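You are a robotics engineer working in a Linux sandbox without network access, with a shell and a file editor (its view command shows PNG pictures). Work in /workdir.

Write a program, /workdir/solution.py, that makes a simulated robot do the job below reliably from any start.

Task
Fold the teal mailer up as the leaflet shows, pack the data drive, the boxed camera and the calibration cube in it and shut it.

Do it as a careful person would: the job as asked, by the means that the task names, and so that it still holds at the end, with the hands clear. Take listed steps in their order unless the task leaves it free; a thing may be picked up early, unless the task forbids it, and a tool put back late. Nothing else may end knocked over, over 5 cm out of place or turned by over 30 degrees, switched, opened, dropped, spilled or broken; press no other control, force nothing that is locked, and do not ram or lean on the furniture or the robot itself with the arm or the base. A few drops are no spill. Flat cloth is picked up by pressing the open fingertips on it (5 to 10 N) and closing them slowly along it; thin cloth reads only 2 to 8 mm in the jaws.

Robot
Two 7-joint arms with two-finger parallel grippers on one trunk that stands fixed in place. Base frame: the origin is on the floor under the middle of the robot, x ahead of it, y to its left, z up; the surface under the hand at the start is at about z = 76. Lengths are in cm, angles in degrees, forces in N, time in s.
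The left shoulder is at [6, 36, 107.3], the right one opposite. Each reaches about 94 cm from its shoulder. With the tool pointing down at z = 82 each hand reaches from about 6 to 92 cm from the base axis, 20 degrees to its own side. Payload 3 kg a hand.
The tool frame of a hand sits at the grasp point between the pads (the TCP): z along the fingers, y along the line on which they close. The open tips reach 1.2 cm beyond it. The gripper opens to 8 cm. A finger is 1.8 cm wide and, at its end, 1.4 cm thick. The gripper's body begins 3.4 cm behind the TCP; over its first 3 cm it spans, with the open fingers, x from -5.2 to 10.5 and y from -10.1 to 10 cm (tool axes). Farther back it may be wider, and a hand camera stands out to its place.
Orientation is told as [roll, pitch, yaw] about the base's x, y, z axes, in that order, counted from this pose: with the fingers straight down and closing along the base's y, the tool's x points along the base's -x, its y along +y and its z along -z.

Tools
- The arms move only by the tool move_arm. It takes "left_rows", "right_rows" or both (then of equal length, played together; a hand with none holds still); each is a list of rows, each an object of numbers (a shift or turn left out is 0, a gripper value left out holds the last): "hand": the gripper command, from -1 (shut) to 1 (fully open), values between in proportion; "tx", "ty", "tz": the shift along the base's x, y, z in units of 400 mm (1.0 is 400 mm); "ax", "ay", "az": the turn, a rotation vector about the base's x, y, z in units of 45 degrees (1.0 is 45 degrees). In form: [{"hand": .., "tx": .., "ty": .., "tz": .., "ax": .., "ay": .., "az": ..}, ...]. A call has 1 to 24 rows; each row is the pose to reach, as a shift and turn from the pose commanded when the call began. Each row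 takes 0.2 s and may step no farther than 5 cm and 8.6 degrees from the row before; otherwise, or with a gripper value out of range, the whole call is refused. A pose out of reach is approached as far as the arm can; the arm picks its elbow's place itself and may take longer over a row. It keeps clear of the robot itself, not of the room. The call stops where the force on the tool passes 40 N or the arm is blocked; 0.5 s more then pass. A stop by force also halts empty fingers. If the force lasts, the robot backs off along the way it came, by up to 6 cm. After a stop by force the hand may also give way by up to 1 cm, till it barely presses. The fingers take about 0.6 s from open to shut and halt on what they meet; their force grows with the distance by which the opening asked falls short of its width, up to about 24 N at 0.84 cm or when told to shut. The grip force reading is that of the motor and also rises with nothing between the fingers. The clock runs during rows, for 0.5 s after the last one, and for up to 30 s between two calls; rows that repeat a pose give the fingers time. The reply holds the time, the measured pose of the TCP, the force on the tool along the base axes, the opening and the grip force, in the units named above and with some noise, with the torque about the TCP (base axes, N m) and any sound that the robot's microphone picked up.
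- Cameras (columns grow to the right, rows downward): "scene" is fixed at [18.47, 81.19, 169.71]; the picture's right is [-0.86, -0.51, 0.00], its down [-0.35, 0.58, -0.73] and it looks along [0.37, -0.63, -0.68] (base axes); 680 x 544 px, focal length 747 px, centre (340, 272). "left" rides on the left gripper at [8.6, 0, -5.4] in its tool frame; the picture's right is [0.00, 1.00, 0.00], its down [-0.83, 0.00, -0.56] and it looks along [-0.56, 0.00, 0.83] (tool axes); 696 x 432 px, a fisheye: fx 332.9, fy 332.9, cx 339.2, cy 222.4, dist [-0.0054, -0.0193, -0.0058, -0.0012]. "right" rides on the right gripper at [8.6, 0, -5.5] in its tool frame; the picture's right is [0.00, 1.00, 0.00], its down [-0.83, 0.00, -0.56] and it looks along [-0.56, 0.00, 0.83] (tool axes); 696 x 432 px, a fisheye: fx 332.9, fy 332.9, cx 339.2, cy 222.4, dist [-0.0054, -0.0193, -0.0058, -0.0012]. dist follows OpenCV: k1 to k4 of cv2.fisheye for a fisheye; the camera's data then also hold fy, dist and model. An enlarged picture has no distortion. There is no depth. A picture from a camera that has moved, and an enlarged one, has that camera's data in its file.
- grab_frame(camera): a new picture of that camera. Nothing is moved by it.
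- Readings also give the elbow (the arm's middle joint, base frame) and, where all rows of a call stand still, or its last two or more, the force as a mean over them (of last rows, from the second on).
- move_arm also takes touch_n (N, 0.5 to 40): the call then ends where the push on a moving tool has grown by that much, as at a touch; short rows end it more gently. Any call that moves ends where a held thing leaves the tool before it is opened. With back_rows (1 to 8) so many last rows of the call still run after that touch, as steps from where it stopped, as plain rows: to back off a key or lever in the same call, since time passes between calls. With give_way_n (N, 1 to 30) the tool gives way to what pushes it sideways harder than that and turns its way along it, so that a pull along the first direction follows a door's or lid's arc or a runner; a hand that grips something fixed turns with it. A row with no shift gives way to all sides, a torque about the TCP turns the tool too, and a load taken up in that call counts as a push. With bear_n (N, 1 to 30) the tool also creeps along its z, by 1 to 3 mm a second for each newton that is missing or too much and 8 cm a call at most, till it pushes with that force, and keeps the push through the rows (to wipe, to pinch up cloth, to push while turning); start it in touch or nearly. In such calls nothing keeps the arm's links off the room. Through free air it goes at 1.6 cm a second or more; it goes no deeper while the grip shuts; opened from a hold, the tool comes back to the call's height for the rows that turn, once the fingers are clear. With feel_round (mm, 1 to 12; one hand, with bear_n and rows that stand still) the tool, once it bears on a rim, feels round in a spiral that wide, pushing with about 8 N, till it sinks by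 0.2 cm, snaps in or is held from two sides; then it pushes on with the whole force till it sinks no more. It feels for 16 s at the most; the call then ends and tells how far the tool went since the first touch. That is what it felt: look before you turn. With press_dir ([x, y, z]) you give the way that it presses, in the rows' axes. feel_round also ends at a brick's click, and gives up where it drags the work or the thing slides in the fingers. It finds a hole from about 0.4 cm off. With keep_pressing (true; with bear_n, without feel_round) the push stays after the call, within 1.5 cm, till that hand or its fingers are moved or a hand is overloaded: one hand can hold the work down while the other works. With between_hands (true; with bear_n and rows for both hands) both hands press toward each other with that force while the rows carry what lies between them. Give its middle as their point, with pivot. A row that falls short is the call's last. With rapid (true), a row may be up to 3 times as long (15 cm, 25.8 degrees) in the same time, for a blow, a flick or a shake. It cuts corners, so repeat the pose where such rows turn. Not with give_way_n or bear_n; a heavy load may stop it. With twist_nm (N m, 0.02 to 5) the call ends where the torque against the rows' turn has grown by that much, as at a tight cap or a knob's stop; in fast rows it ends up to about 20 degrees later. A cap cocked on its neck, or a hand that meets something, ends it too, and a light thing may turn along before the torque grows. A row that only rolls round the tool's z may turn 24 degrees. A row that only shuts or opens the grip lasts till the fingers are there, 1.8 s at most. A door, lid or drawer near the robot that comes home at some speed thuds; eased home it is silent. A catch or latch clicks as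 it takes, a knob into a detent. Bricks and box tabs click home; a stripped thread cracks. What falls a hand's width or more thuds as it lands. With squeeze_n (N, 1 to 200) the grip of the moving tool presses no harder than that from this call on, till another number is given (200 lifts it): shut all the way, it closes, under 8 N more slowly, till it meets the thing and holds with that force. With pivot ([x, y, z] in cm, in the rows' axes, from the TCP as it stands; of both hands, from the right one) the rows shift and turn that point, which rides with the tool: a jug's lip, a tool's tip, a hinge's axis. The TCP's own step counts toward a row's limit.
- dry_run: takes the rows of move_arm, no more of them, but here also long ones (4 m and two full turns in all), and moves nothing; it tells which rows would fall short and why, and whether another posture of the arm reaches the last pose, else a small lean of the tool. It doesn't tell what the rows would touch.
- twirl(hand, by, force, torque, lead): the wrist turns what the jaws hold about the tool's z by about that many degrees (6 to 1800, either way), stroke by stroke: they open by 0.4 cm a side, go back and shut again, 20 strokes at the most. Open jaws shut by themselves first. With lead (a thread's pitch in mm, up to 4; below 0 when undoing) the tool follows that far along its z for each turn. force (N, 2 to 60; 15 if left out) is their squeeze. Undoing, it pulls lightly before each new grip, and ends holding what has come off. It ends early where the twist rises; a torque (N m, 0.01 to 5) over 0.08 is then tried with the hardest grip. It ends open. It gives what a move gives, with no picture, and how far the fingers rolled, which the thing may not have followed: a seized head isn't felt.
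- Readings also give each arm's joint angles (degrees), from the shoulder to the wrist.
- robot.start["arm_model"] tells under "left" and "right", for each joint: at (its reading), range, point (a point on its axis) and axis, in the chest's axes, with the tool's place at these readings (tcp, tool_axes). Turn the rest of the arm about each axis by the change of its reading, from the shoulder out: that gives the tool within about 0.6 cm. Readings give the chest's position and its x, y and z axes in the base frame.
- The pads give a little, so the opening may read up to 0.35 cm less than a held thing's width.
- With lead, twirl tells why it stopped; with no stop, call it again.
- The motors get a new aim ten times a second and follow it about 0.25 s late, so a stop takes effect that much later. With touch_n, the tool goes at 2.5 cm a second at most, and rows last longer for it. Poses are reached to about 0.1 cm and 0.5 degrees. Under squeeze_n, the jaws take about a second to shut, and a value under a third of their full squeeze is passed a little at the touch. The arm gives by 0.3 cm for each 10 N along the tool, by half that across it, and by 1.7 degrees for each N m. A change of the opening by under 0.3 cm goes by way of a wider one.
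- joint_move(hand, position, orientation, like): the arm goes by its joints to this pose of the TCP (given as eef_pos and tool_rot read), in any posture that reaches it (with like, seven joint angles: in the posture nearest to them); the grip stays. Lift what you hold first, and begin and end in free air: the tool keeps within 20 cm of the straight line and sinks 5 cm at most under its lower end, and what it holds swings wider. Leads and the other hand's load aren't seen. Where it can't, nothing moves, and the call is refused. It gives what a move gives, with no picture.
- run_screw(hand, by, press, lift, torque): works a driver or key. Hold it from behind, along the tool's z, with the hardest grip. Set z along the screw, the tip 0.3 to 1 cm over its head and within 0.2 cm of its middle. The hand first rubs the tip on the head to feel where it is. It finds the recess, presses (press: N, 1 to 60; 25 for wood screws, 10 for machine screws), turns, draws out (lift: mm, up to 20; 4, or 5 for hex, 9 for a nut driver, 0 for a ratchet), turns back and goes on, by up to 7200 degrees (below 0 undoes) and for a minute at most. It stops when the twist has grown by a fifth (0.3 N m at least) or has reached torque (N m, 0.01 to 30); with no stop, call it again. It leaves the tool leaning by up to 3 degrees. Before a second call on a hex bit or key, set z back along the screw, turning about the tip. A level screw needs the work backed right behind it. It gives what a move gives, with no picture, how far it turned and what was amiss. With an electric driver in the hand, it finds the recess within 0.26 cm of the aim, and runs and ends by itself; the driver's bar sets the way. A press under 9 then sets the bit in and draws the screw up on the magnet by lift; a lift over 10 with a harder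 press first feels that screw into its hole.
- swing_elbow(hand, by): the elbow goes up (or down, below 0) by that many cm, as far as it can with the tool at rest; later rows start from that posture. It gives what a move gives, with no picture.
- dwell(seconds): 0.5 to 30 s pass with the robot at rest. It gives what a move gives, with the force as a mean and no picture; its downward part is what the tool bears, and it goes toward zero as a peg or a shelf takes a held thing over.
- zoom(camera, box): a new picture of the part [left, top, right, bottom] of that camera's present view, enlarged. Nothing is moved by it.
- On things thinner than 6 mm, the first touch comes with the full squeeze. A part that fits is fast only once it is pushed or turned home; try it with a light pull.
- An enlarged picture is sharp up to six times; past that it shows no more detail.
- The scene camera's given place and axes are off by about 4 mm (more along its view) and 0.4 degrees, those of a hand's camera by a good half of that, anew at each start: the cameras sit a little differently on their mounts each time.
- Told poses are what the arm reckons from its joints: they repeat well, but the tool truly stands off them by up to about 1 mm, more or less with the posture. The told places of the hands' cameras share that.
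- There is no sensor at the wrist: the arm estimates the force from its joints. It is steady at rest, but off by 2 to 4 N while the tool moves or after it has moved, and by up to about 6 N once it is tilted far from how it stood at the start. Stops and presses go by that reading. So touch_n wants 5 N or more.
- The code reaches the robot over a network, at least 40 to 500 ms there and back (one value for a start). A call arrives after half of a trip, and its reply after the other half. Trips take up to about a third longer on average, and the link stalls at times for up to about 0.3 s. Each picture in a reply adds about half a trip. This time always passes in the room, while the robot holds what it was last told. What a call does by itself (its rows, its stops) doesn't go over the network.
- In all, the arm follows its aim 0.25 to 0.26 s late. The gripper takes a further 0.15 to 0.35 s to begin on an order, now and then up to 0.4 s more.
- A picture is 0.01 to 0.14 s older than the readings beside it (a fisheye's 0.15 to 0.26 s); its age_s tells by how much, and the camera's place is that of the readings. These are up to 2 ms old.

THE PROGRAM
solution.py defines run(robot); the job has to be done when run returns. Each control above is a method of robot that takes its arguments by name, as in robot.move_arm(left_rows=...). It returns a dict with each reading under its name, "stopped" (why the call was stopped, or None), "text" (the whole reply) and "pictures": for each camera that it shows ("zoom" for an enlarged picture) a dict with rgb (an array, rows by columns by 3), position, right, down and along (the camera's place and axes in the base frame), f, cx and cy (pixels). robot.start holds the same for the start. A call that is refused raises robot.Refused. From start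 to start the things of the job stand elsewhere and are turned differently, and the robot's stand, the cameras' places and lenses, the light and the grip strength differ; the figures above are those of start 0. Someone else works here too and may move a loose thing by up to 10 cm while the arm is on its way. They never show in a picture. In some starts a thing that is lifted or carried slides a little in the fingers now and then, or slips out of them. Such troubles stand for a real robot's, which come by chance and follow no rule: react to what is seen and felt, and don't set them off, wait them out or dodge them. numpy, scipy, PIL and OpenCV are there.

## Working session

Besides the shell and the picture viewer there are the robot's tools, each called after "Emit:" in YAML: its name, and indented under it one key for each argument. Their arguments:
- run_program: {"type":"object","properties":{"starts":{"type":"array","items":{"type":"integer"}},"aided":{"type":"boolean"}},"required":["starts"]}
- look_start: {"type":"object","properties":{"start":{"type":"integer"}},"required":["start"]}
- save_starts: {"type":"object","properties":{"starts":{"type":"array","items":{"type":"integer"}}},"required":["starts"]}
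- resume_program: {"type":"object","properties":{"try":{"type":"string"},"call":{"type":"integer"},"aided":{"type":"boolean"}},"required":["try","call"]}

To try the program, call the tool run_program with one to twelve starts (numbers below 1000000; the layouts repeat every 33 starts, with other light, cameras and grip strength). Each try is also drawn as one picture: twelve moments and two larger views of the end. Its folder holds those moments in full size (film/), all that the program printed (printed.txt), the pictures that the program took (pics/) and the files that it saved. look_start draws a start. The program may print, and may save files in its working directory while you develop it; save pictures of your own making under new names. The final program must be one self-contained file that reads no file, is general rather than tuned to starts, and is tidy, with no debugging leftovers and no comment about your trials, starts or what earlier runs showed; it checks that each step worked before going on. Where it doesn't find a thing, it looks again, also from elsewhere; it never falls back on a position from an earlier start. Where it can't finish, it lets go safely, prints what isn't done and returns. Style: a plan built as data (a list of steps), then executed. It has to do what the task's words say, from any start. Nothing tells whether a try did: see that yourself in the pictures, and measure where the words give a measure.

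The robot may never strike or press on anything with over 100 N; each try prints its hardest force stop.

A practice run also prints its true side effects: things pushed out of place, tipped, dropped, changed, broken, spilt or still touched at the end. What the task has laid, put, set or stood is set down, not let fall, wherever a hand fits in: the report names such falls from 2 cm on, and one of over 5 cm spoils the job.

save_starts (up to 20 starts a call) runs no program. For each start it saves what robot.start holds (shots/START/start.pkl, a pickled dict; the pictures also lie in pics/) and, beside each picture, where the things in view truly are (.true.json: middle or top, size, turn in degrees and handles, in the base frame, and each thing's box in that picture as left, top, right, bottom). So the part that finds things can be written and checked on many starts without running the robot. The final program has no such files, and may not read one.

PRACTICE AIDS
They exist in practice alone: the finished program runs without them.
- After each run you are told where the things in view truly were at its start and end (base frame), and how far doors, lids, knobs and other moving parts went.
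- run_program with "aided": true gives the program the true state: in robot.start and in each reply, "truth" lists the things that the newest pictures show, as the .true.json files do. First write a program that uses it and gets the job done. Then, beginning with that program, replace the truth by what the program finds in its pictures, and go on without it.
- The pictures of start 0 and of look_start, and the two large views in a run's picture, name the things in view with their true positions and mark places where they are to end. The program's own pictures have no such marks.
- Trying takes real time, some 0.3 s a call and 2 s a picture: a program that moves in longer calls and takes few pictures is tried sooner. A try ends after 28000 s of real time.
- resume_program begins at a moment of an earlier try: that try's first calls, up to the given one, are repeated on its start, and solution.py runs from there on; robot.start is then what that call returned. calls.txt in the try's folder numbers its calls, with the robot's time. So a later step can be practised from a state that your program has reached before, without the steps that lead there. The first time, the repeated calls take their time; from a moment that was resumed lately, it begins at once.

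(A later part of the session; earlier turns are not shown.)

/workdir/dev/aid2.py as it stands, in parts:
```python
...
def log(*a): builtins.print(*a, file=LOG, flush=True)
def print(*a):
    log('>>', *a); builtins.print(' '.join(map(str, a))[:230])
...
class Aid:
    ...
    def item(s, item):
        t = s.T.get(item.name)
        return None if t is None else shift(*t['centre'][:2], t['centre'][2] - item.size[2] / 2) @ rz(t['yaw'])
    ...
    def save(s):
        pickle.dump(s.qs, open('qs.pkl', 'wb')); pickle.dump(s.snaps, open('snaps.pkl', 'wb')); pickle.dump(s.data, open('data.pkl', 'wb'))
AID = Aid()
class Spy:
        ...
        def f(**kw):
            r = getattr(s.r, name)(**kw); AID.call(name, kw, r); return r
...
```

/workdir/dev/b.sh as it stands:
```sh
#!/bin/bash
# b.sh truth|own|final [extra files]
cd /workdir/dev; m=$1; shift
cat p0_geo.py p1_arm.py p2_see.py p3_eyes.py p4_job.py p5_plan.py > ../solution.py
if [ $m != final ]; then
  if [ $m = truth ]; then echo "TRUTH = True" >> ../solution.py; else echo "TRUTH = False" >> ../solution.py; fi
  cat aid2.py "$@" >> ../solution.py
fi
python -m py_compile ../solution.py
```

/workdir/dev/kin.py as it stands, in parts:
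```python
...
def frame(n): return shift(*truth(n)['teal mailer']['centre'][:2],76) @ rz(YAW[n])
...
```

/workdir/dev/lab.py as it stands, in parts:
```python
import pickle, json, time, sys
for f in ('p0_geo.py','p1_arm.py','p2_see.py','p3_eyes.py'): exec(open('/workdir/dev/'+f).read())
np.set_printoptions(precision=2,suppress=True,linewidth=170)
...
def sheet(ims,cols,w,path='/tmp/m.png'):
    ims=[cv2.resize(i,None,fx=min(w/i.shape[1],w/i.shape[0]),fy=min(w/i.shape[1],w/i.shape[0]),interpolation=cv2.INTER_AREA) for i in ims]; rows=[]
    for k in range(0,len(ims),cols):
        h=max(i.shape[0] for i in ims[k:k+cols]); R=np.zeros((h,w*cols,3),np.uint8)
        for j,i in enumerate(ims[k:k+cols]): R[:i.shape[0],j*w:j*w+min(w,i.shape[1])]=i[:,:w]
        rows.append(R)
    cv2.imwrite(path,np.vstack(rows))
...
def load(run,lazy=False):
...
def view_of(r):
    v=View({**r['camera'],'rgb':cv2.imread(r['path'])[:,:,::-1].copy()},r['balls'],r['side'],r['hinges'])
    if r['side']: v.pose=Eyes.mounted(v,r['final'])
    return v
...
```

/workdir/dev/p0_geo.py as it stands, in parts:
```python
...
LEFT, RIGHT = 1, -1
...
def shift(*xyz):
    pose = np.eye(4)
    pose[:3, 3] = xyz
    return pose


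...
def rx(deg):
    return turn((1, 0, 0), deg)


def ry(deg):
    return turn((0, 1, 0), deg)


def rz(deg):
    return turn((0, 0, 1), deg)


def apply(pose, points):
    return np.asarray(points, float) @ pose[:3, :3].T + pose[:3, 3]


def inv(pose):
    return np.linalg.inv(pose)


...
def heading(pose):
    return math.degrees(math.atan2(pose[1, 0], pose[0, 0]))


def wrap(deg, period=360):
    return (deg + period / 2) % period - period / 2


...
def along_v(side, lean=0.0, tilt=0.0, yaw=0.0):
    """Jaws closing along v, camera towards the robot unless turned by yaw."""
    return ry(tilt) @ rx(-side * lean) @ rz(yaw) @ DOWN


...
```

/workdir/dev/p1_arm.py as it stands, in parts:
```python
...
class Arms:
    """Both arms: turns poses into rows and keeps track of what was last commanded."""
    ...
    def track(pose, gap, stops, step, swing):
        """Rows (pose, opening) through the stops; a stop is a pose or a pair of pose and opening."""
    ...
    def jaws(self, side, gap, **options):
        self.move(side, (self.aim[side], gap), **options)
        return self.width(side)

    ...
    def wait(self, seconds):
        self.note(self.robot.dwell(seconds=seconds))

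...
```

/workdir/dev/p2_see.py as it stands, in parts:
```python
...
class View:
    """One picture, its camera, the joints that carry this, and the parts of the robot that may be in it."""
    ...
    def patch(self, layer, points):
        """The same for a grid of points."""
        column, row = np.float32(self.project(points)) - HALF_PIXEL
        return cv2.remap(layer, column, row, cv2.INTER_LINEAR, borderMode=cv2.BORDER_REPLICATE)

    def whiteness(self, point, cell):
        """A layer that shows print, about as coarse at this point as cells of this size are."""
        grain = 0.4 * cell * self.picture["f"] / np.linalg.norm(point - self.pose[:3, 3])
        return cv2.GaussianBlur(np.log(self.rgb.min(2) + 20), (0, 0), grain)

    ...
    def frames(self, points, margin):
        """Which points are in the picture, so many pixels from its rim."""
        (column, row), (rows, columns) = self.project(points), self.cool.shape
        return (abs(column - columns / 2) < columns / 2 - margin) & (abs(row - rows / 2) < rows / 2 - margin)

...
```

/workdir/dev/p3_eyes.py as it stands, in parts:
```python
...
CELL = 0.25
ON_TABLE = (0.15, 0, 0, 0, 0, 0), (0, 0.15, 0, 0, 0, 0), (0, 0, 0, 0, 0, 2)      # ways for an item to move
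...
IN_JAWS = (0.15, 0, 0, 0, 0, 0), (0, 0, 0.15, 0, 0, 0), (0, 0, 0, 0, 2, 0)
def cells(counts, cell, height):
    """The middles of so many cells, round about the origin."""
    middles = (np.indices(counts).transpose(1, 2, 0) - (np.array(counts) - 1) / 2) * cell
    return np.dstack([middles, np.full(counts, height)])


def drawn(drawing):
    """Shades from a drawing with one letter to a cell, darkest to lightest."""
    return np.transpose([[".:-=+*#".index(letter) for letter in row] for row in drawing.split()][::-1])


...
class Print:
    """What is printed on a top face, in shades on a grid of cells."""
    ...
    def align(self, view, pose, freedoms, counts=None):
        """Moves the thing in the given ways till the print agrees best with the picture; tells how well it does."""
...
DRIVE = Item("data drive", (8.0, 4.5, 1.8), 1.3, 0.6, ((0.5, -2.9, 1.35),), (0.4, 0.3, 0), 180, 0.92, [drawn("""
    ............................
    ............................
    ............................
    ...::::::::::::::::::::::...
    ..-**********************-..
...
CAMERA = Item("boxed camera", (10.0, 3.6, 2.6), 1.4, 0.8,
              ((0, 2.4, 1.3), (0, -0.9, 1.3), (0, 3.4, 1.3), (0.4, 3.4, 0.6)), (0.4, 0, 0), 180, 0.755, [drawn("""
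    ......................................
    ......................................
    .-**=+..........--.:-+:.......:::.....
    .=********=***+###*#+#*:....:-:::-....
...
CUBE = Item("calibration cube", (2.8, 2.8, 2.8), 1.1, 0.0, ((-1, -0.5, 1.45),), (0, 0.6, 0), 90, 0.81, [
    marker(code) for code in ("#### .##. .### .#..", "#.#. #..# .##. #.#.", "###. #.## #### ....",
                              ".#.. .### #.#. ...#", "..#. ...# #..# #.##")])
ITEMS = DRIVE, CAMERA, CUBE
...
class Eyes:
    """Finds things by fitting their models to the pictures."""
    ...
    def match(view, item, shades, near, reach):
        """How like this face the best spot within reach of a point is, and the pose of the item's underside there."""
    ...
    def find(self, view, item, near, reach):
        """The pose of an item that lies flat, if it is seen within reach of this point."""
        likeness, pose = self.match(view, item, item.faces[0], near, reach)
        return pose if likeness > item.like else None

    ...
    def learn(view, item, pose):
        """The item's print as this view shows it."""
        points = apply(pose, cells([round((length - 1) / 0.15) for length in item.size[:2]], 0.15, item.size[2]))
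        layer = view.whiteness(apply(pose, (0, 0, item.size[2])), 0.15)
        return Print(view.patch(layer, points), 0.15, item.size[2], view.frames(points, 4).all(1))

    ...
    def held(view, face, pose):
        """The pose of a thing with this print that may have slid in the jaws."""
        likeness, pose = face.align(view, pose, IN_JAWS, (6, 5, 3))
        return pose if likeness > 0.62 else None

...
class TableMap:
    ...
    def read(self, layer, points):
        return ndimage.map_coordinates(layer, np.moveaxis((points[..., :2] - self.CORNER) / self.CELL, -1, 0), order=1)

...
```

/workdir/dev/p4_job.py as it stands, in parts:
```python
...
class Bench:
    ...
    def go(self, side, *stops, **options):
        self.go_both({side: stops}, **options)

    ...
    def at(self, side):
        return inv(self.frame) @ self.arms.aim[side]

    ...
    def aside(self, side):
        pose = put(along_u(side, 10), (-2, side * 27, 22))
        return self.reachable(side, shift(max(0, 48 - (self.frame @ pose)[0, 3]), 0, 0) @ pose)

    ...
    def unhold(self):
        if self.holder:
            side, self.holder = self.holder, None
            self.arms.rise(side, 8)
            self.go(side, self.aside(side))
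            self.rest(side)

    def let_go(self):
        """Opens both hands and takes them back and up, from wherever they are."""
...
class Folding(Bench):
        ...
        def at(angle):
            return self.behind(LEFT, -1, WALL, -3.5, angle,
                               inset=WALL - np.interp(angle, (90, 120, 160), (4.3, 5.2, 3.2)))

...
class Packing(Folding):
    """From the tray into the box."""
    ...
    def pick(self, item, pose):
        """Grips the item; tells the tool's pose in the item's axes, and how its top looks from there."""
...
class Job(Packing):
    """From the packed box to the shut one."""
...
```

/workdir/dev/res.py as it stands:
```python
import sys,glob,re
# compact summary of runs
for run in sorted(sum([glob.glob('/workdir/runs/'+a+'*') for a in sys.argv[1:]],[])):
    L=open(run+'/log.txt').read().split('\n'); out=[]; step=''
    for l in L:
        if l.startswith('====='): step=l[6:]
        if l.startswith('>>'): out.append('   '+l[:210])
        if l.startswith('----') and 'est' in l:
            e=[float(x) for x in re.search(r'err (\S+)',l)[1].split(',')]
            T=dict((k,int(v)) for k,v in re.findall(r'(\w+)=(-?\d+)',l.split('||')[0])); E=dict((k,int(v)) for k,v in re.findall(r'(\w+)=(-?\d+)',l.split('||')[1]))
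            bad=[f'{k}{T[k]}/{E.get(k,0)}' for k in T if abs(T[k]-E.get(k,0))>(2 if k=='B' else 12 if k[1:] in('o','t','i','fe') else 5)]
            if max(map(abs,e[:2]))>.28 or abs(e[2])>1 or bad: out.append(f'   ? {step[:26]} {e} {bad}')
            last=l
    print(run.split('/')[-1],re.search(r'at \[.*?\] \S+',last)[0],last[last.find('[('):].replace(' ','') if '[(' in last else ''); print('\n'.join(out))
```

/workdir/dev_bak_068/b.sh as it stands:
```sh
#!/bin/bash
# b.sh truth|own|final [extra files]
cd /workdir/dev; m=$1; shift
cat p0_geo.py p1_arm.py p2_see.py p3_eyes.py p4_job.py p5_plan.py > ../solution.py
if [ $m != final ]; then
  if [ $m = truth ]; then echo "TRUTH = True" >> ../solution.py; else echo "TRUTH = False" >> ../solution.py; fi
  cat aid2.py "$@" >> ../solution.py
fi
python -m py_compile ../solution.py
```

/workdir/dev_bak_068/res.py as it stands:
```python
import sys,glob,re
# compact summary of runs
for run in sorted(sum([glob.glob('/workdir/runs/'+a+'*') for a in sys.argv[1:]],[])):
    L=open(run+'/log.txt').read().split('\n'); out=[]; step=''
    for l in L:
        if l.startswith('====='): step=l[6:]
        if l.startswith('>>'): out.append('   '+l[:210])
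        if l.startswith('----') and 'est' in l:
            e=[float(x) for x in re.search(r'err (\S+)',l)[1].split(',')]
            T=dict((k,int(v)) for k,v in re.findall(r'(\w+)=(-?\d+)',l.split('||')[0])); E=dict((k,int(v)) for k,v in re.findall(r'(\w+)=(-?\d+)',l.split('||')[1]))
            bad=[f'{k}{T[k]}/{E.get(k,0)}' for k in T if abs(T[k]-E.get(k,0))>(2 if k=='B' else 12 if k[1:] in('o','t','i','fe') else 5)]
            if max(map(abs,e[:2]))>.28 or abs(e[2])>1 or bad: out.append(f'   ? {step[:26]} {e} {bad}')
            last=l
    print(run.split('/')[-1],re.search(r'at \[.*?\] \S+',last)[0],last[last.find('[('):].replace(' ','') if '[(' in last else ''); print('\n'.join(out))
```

```bash
cd /workdir/dev; python res.py 077 2>&1 | cut -c1-170; sed -n '/===== pack the boxed/,$p' ../runs/077_start88/log.txt | head -24 | sed 's/|.*|//' | cut -c1-190
cat > /tmp/a.py <<'E'
exec(open('/workdir/dev/lab.py').read())
D=load('077_start88'); R=[r for r in D if 'boxed' in r['step'] and r['by'][-1] in('pick','seat')][:6]
print([(r['n'],r['by'][-1]) for r in R])
sheet([cv2.imread(r['path']) for r in R],3,620)
E
python /tmp/a.py
```

```text
077_start111 at [55.45 21.95] -0.9 [('rive',[0.3,-4.7,0.3],0),('mera',[0.5,3.6,0.3],0),('cube',[-1.2,-0.4,0.3],89)]
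   >> slid 0.84 [-0.47  0.    0.24] [-0.    1.94  0.  ]
   >> The mailer is folded, packed and shut.
077_start116 at [53.45  8.95] 0.3 [('rive',[0.6,-5.1,0.3],180),('mera',[0.4,3.3,0.3],180),('cube',[-1.1,-0.5,0.3],91)]
   >> The mailer is folded, packed and shut.
077_start148 at [53.32  8.94] -0.1 [('rive',[0.4,-5.0,0.3],0),('mera',[0.3,3.4,0.3],0),('cube',[-1.1,-0.4,0.3],90)]
   >> The mailer is folded, packed and shut.
077_start151 at [51.6  9.1] 0.0 [('rive',[0.6,-5.0,0.3],0),('mera',[0.4,3.4,0.3],0),('cube',[-0.9,-0.5,0.3],0)]
   >> The mailer is folded, packed and shut.
077_start60 at [51.85  8.8 ] -0.9 [('rive',[0.6,-4.8,0.3],-179),('mera',[0.3,3.6,0.3],-179),('cube',[-0.8,-0.3,0.3],90)]
   >> The mailer is folded, packed and shut.
077_start88 at [52.6 26.4] -1.0 [('rive',[0.4,-2.9,0.3],-180),('mera',[14.5,-29.2,0.4],-80),('cube',[-0.4,-30.6,0.4],-72)]
   >> HELD LOST 0.5606714487075806
   >> pack the boxed camera: the boxed camera has slid too far in the jaws
   >> HELD LOST 0.5475099086761475
   >> pack the boxed camera: the boxed camera has slid too far in the jaws
   >> HELD LOST 0.46190133690834045
   >> pack the boxed camera: the boxed camera has slid too far in the jaws
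   >> HELD LOST 0.5392187237739563
   >> pack the boxed camera: the boxed camera has slid too far in the jaws
   >> HELD LOST 0.5646634101867676
   >> pack the boxed camera: the boxed camera has slid too far in the jaws
   >> HELD LOST 0.568017840385437
   >> pack the boxed camera: the boxed camera has slid too far in the jaws
   >> Not done: pack the boxed camera; pack the calibration cube; fold the left wing in; fold the right wing in; bend the tuck; shut the lid with the tuck inside
077_start99 at [53.65  8.65] -1.5 [('rive',[0.3,-4.9,0.3],1),('mera',[0.4,3.5,0.3],1),('cube',[-1.2,-0.4,0.3],1)]
   >> The mailer is folded, packed and shut.
===== pack the boxed camera
   find boxed camera 8 0.65 False
   find boxed camera 8 0.61 False
#226 492s pack L[-2 27.1 23.2] F[-1 -0 -1] g7.98 q6:78  d0.02,0.05,-0.3
#227 496s find R[ 8.2 -29.3 30.6] F[0 -1 -1] g7.98 q6:80  d0.07,-0.02,0.2
   find boxed camera 24 0.92 [ 0.04  0.01 -0.02] -0.2 pitch 0 0
   find calibration cube 18 0.98 [ 0.16  0.09 -0.02] -0.3 pitch 0 0
#229 500s pick R[14.3 -30.1 25.9] F[1 -0 -0] g7.98 q6:83  d0.07,-0.02,0.2
#230 502s pick R[14.3 -30.1 11.8] F[0 -0 0] g7.98 q6:72  d0.07,0.03,-0.1
   find boxed camera 11 0.92 [-0.18  0.07 -0.02] -0.2 pitch 0 0
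#232 507s pick R[14.4 -29.9  6 ] F[-1 -1 -0] g5.17 q6:68  d0.07,0.03,-0.1
#233 509s pick R[14.4 -29.9  2.8] F[1 -0 0] g5.17 q6:65  d0.07,0.03,-0.1 inhand[-0.62 0.12 1.19] t0
#234 510s pick R[14.4 -29.9  2.8] F[1 -0 0] g3.57 q6:65  d0.07,0.03,-0.1 inhand[-0.71 0.02 1.21] t0
   gripped True 0.71 [ 0.01 -0.04  0.  ]
#236 511s pack R[14.3 -29.9  6.5] F[0 0 -2] g3.57 q6:68  d0.07,0.03,-0.1 inhand[-0.7 -0.06 1.19] t0
#237 515s pack R[-3.9 -19.5  6.5] F[-0 1 -3] g3.57 q6:62  d0.03,0.02,-0.1 inhand[-0.67 0.03 1.2 ] t0
#238 516s seat R[-3.9 -19.5  6.5] F[0 1 -2] g3.57 q6:62  d0.03,0.02,-0.1 inhand[-0.67 0.03 1.23] t0
>> HELD LOST 0.5606714487075806
#240 523s put_back R[14.4 -29.8  6.4] F[0 0 -2] g3.57 q6:68  d0.07,0.03,-0.1 inhand[-0.7 -0.01 1.17] t0
#241 525s put_back R[14.4 -29.9  2.8] F[-0 -1 0] g3.57 q6:65  d0.07,0.03,-0.1 inhand[-0.71 0.03 1.22] t0
>> pack the boxed camera: the boxed camera has slid too far in the jaws
#242 526s let_go L[-2 27.2 23.2] F[-0 0 -2] g7.98 q6:78  d0.07,0.03,-0.1
#243 527s let_go L[-2 28.3 30.1] F[0 1 -4] g7.98 q6:84  d0.07,-0.02,0.2
#244 528s let_go L[-2 28.3 30.1] F[-0 2 -3] g7.98 q6:84  d0.07,-0.02,0.2
[(231, 'pick'), (235, 'pick'), (239, 'seat'), (256, 'pick'), (260, 'pick'), (264, 'seat')]
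```

View /tmp/m.png

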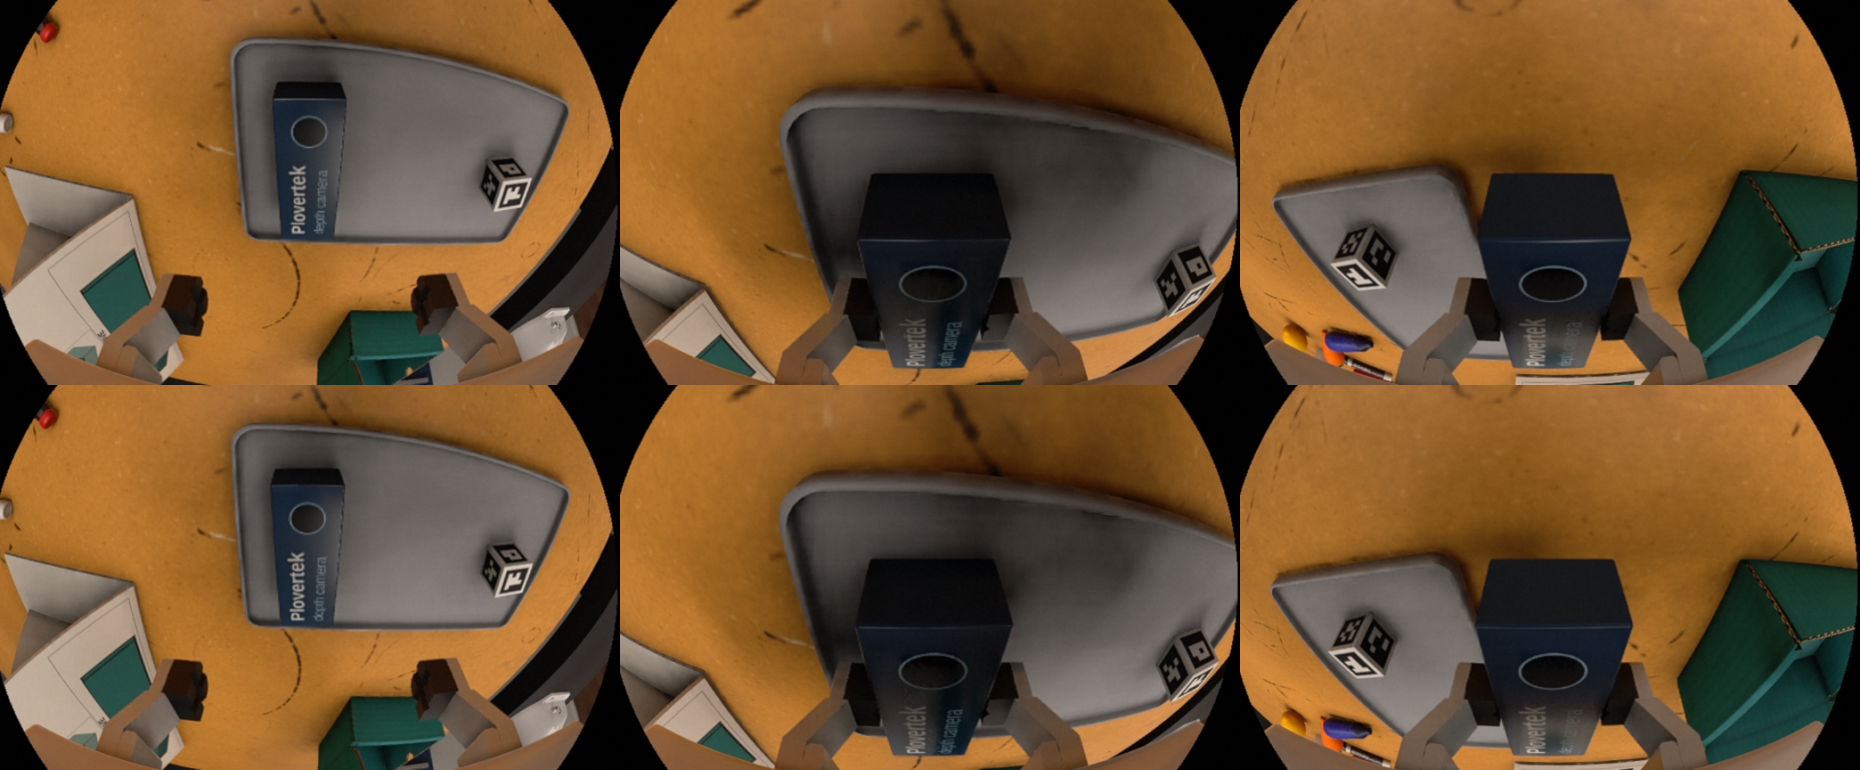

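```bash
cd /workdir/dev; cat > /tmp/hd.py <<'E'
exec(open('/workdir/dev/lab.py').read())
from multiprocessing import Pool
def mk(kind):
    def whiteness(self, point, cell):
        grain = 0.4 * cell * self.picture["f"] / np.linalg.norm(point - self.pose[:3, 3])
        L={'min':lambda:np.log(self.rgb.min(2)+20),'blue':lambda:np.log(self.rgb[...,2]+20),'green':lambda:np.log(self.rgb[...,1]+20),'b-r':lambda:np.log(np.maximum(self.rgb[...,2]-0.35*self.rgb[...,0],0)+20)}[kind]()
        return cv2.GaussianBlur(L,(0,0),grain)
    View.whiteness=whiteness
def true(r,it):
    t=r['things'][it.name]; return shift(*t['centre'][:2],t['centre'][2]-it.size[2]/2)@rz(t['yaw'])
def one(job):
    run,kind=job; mk(kind); out=[]
    try: D=load(run)
    except Exception as e: return out
    for i,r in enumerate(D):
        if r['by'][-1]!='seat' or D[i-1]['by'][-1]!='pick': continue
        it=[it for it in ITEMS if it.name in r['step']][0]; p=D[i-1]
        if p['things'][it.name].get('tilt') or r['things'][it.name].get('tilt'): continue
        v0,v1=view_of(p),view_of(r); P0=true(p,it)
        if abs(wrap(heading(P0)-heading(p['tools'][-1]@inv(along_v(-1,0))),360))>90 and it is not CUBE: Q=P0@rz(180)
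        else: Q=P0
        if it is CUBE: Q=P0@rz(90*round(wrap(heading(p['tools'][-1]@inv(along_v(-1,0)))-heading(P0))/90))
        face=Eyes.learn(v0,it,Q); exp=r['tools'][-1]@inv(p['tools'][-1])@Q
        l,pose=face.align(v1,exp,IN_JAWS,(6,5,3)); e=apply(pose,(0,0,it.size[2]/2))-r['things'][it.name]['centre']
        far=max(face.align(v1,exp@shift(d,0,0),IN_JAWS,(2,5,3))[0] for d in(-2.6,2.6))
        g=0
        if it is not CUBE:
            sh=it.faces[0]; part=v0.frames(apply(P0,cells(sh.shape,CELL,it.size[2])),8).all(1); g=max(Print(sh,CELL,it.size[2],part if k==0 else v0.frames(apply(P0@rz(k),cells(sh.shape,CELL,it.size[2])),8).all(1)).align(v0,P0@rz(k),ON_TABLE,(3,3,0))[0] for k in(0,180))
        out.append((it.name[-4:],run[-11:],l,np.linalg.norm(e),far,g))
    return out
runs=sorted(glob.glob('/workdir/runs/067_*')+glob.glob('/workdir/runs/07[347]_*'))
with Pool(2) as p:
  for kind in sys.argv[1:]:
    R=sum(p.map(one,[(r,kind) for r in runs]),[])
    for k in ('mera','rive','cube'):
        X=np.array([r[2:] for r in R if r[0]==k]); print(kind,k,len(X),'held',np.sort(X[:,0])[[0,3,6,7,8,10]],'err',np.sort(X[:,1])[-3:],'far',np.sort(X[:,2])[-3:],'grip',np.sort(X[:,3])[:3],flush=True)
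E
OMP_NUM_THREADS=1 timeout 560 python /tmp/hd.py min blue b-r; cat ../runs/06[67]_*/log.txt ../runs/07[347]_*/log.txt | awk '/^   find/ && /\[/ {n=$2 $3 $4; if(!(n in m)||$5<m[n])m[n]=$5} END{for(k in m)print k,m[k]}' | sort
```

```text
min mera 25 held [0.46 0.53 0.56 0.61 0.74 0.81] err [0.45 0.51 0.77] far [0.88 0.89 0.89] grip [0.57 0.59 0.64]
min rive 25 held [0.94 0.95 0.96 0.96 0.97 0.97] err [0.17 0.19 0.32] far [0.9  0.91 0.92] grip [0.96 0.96 0.96]
min cube 21 held [0.95 0.96 0.97 0.97 0.97 0.98] err [0.14 0.19 0.38] far [0.94 0.94 0.95] grip [0. 0. 0.]
blue mera 25 held [0.77 0.79 0.79 0.8  0.81 0.81] err [0.36 0.37 0.73] far [0.88 0.89 0.89] grip [0.52 0.54 0.59]
blue rive 25 held [0.94 0.96 0.96 0.96 0.97 0.97] err [0.16 0.18 0.32] far [0.91 0.91 0.92] grip [0.95 0.96 0.96]
blue cube 21 held [0.95 0.95 0.97 0.97 0.97 0.98] err [0.14 0.19 0.35] far [0.93 0.94 0.95] grip [0. 0. 0.]
b-r mera 25 held [0.72 0.8  0.83 0.84 0.84 0.86] err [0.17 0.22 0.69] far [0.88 0.88 0.89] grip [0.47 0.48 0.48]
b-r rive 25 held [0.93 0.96 0.97 0.97 0.97 0.98] err [0.16 0.18 0.32] far [0.95 0.95 0.95] grip [0.94 0.96 0.96]
b-r cube 21 held [0.94 0.95 0.96 0.96 0.97 0.98] err [0.15 0.19 0.39] far [0.93 0.94 0.95] grip [0. 0. 0.]
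boxedcamera11 0.79
boxedcamera18 0.83
boxedcamera24 0.81
boxedcamera8 0.76
calibrationcube11 0.97
calibrationcube18 0.78
calibrationcube24 0.84
calibrationcube8 0.79
datadrive11 0.95
datadrive24 0.93
datadrive8 0.97
```

```bash
cd /workdir/dev; cat > /tmp/bl.py <<'E'
exec(open('/tmp/hd.py').read().split('def one')[0])
runs=sorted(glob.glob('/workdir/runs/067_*')+glob.glob('/workdir/runs/07[347]_*'))
def one(run):
    mk('blue'); out=[]
    try: D=load(run)
    except Exception as e: return out
    for i,r in enumerate(D):
        if 'boxed' not in r['step'] or r['by'][-1]!='pick' or D[i-1]['by'][-1]!='find' or r['things'][CAMERA.name].get('tilt'): continue
        v=view_of(r); f=Print(CAMERA.faces[0],CELL,2.6); l,P=max((f.align(v,true(r,CAMERA)@rz(k),ON_TABLE) for k in (0,180)),key=score)
        out.append(v.patch(v.whiteness(P[:3,3],CELL),apply(P,f.points))); break
    return out
with Pool(2) as p: R=sum(p.map(one,runs),[])
M=np.mean([(x-np.median(x))/x.std() for x in R],0); np.save('/tmp/camblue.npy',M); print(len(R),M.min(),M.max())
lo=np.percentile(M,3); Q=np.clip(((M-lo)/(M.max()-lo)*6.4).round(),0,6).astype(int)
print('\n'.join(''.join(".:-=+*#"[k] for k in row) for row in Q.T[::-1])); print(np.median(Q))
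E
OMP_NUM_THREADS=1 python /tmp/bl.py
```

```text
25 -3.0840812 2.6190233
======================================
======================================
=+**+*==========++==+*=========+======
=*#*##*#**+*##*###*#*#*+=====+=-=+====
=*#*+##+###*##****##*##=====+:...:====
=+*==**#*+#+****+***+**+=====.....-===
============================-.....-===
=============================.....-===
==++==+++====+=++=++++======+-...:+===
=+********+++*******+*+======+=-=+====
=+**+***++=+***++*+++*+=======+++=====
=====+================================
======================================
3.0
```

```bash
cd /workdir/dev; cat > /tmp/ev.py <<'E'
exec(open('/tmp/hd.py').read().split('def one')[0])
NEW=drawn("""======================================
======================================
=+**+*==========++==+*=========+======
=*#*##*#**+*##*###*#*#*+=====+=-=+====
=*#*+##+###*##****##*##=====+:...:====
=+*==**#*+#+****+***+**+=====.....-===
============================-.....-===
=============================.....-===
==++==+++====+=++=++++======+-...:+===
=+********+++*******+*+======+=-=+====
=+**+***++=+***++*+++*+=======+++=====
=====+================================
======================================"""); OLD=CAMERA.faces[0]
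runs=sorted(glob.glob('/workdir/runs/067_*')+glob.glob('/workdir/runs/07[347]_*'))
def one(job):
    run,kind=job; mk(kind); CAMERA.faces[0]=NEW if kind=='blue' else OLD; out=[]; done=set()
    try: D=load(run)
    except Exception as e: return out
    def test(tag,v,it,near,reach,r):
        l,P=Eyes.match(v,it,it.faces[0],near,reach); hit=np.linalg.norm((P-true(r,it))[:2,3])<1.2; out.append((tag,it.name[-4:],l,hit,run[-11:],r['n'])); return P
    for i,r in enumerate(D):
        if not r['step'].startswith('pack'): continue
        cur=[it for it in ITEMS if it.name in r['step']][0]; key=(cur.name,r['by'][-1],r['side'],D[i-1]['by'][-1]=='pick')
        if key in done or r['things'][cur.name].get('tilt'): continue
        done.add(key)
        if r['by'][-1]=='find':
            v=view_of(r); c=np.array(r['things'][cur.name]['centre'][:2]); test('high',v,cur,c+(1.3,-2),20,r)
            if cur is CUBE:
                for it in (DRIVE,CAMERA): test('gone',v,it,c+(3,-6),20,r)
        elif r['by'][-1]=='pick' and D[i-1]['by'][-1]=='find':
            v=view_of(r); c=np.array(r['things'][cur.name]['centre'][:2]); test('hover',v,cur,c+(.3,.2),8,r)
            if cur is CUBE:
                for it in (DRIVE,CAMERA): test('gone',v,it,c,11,r)
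        elif r['by'][-1]=='pick' and cur is CAMERA:
            v=view_of(r); P0=true(r,cur); sh=cur.faces[0]
            out.append(('grip','mera',max(Print(sh,CELL,2.6,v.frames(apply(P0@rz(k),cells(sh.shape,CELL,2.6)),8).all(1)).align(v,P0@rz(k),ON_TABLE,(3,3,0))[0] for k in(0,180)),True,run[-11:],r['n']))
        elif r['by'][-1]=='look' and r['side']:
            v=view_of(r)
            for it in ITEMS[ITEMS.index(cur):][:2]: test('box' if it is cur else 'gone',v,it,r['frame'][:2,3],8,r)
    return out
with Pool(2) as p:
  for kind in sys.argv[1:]:
    R=sum(p.map(one,[(r,kind) for r in runs],1),[]); pickle.dump(R,open(f'/tmp/ev_{kind}.pkl','wb'))
    for k in ('mera','rive','cube'):
        print(kind,k,*[f"{t} {np.sort([r[2] for r in R if r[:2]==(t,k) and r[3]])[:4]} miss{sum(r[:2]==(t,k) and not r[3] for r in R)}" for t in ('high','hover','box','grip')],'| false',np.sort([r[2] for r in R if r[1]==k and not r[3]])[-4:],flush=True)
E
OMP_NUM_THREADS=1 timeout 575 python /tmp/ev.py blue min
```

```text
blue mera high [0.74 0.87 0.87 0.88] miss0 hover [0.9  0.9  0.91 0.92] miss0 box [0.69 0.69 0.7  0.75] miss4 grip [0.71 0.72 0.74 0.76] miss0 | false [0.62 0.63 0.64 0.65]
blue rive high [0.94 0.95 0.96 0.96] miss0 hover [0.99 0.99 0.99 0.99] miss0 box [0.97 0.97 0.97 0.97] miss0 grip [] miss0 | false [0.87 0.87 0.87 0.87]
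blue cube high [0.94 0.95 0.95 0.96] miss2 hover [0.97 0.97 0.97 0.97] miss0 box [0.77 0.84 0.85 0.86] miss0 grip [] miss0 | false [0.75 0.75 0.75 0.76]
min mera high [0.81 0.85 0.85 0.85] miss0 hover [0.79 0.8  0.81 0.86] miss0 box [0.71 0.79 0.79 0.8 ] miss4 grip [0.57 0.59 0.64 0.71] miss0 | false [0.71 0.71 0.71 0.72]
min rive high [0.94 0.95 0.96 0.96] miss0 hover [0.99 0.99 0.99 0.99] miss0 box [0.97 0.97 0.97 0.97] miss0 grip [] miss0 | false [0.85 0.85 0.85 0.85]
min cube high [0.94 0.95 0.95 0.96] miss2 hover [0.97 0.97 0.97 0.97] miss0 box [0.77 0.84 0.84 0.85] miss0 grip [] miss0 | false [0.75 0.75 0.75 0.76]
```

```bash
cd /workdir/dev; python - <<'E'
exec(open('/workdir/dev/lab.py').read())
R=pickle.load(open('/tmp/ev_blue.pkl','rb')); X=[r for r in R if r[0]=='high' and (not r[3] or r[2]<0.8)]; print(X); ims=[]
for x in X:
    r=[r for r in load(x[4]) if r['n']==x[5]][0]; ims.append(cv2.imread(r['path']))
sheet(ims,3,620)
s=open('p3_eyes.py').read(); i=s.index('    ......................................\n'); j=s.index('""")])',i)
new=open('/tmp/ev.py').read().split('drawn("""')[1].split('"""')[0]
s=s[:i]+'\n'.join('    '+l for l in new.split('\n'))+s[j:]; s=s.replace('180, 0.755,','180, 0.7,'); open('p3_eyes.py','w').write(s)
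s=open('p2_see.py').read(); a='np.log(self.rgb.min(2) + 20)'; assert a in s
s=s.replace(a,'np.log(self.rgb[..., 2] + 20)').replace('''"""A layer that shows print, about as coarse at this point as cells of this size are."""''','''"""The blue layer, in which print shows and mirrored wood does not, as coarse at this point as such cells."""'''); open('p2_see.py','w').write(s)
E
```

```text
[('high', 'cube', np.float64(0.7398448586463928), np.False_, '067_start45', 272), ('high', 'mera', np.float64(0.7384780645370483), np.True_, '067_start49', 283), ('high', 'cube', np.float64(0.7480621933937073), np.False_, '067_start78', 271)]
```

View /tmp/m.png

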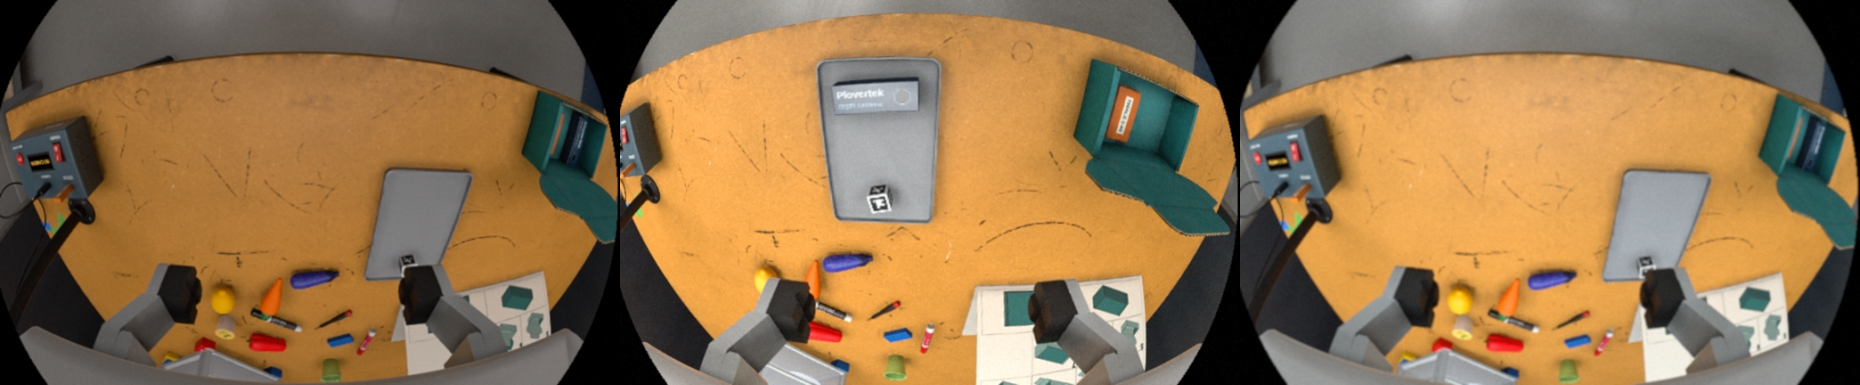

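```bash
cd /workdir/dev; sed -i 's/return pose if likeness > 0.62 else None/return pose if likeness > 0.55 else None/' p3_eyes.py; cat > x_stage.py <<'E'
TRIES = 16
LEFT_TO_DO = {it: 4 for it in ITEMS}
real_pack = Packing.pack
RNG = None
def staged(self, item):
    global RNG
    if RNG is None: RNG = np.random.default_rng(int(self.frame[0, 3] * 1000)); self.home = {it: AID.item(it) for it in ITEMS}
    if not LEFT_TO_DO[item]: return real_pack(self, item)
    self.unhold(); self.go(LEFT, self.aside(LEFT))
    pose = self.find(item)
    grip, face = self.pick(item, pose)
    self.go(RIGHT, shift(0, 0, 3.9) @ self.at(RIGHT), step=2)
    home = inv(self.frame) @ self.home[item]
    home = min((home @ rz(k) for k in range(0, 360, item.period)), key=lambda p: abs(wrap(heading(self.frame @ p) - 10)))
    lifted = shift(0, 0, 3.9) @ home @ grip
    way = [shift(0, min(0, -25.5 - lifted[1, 3]), 0) @ lifted] + [shift(u, v, 4.3) @ grip for u, v in ((1, -25.5), (-3, -19.5), (-3, -15))]
    rows = Arms.track(lifted, 0, way, 1, 8); k = int(len(rows) * RNG.random() ** 1.7)
    goal = shift(*RNG.uniform(-1, 1, 2), 0.5) @ rows[k][0] @ ry(RNG.uniform(-10, 10)) @ rx(RNG.uniform(-8, 8))
    self.go(RIGHT, goal, step=3); self.arms.jaws(RIGHT, item.size[1] + 1.5); self.arms.wait(1)
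    LEFT_TO_DO[item] -= 1; self.things[item] = self.arms.pose(RIGHT); self.fallen.add(item)
    t = AID.T[item.name]; log('>> STAGED', item.name, k, len(rows), apply(inv(self.frame), t['centre']), 'tilt', t.get('tilt'))
    self.let_go()
Packing.pack = staged
def stop(self, *a): raise ValueError('end of test')
Job.wing = stop
E
./b.sh own x_stage.py; sed -n '/    def let_go/,/^class Folding/p' p4_job.py; sed -n '/    def slide/,/    def hold(/p' p4_job.py
```

```text
    def let_go(self):
        """Opens both hands and takes them back and up, from wherever they are."""
        arms, holder, self.holder = self.arms, self.holder, None
        for side in sorted(set(NAME) - self.resting, key=lambda side: side == holder):
            arms.aim[side] = arms.pose(side)
            if arms.aim[side][2, 3] < TABLE + 28:
                arms.play({side: [(arms.aim[side], min(OPEN, max(arms.gap[side], arms.width(side) + 1.5)))]})
                arms.play({side: [arms.aim[side] @ shift(0, 0, -7)]}, step=2)
                arms.play({side: [shift(0, 0, max(0, TABLE + 30 - arms.aim[side][2, 3])) @ arms.aim[side]]})


class Folding(Bench):
    def slide(self, side, spot, way):
        """Sets the shut fingertips on a thing, at this pose in the base frame, and draws it along the table."""
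        self.arms.move(side, (self.arms.aim[side], 0.0), shift(0, 0, 5) @ spot, *[shift(0, 0, 1.5) @ spot] * 2)
        self.touch_down(side, 2.3, 7, 0.15)
        down = shift(0, 0, -0.2) @ self.arms.aim[side]
        self.arms.move(side, down, down, shift(*way, 0) @ down, step=0.3)
        self.arms.rise(side, 9)

    def hold(self, side):
```

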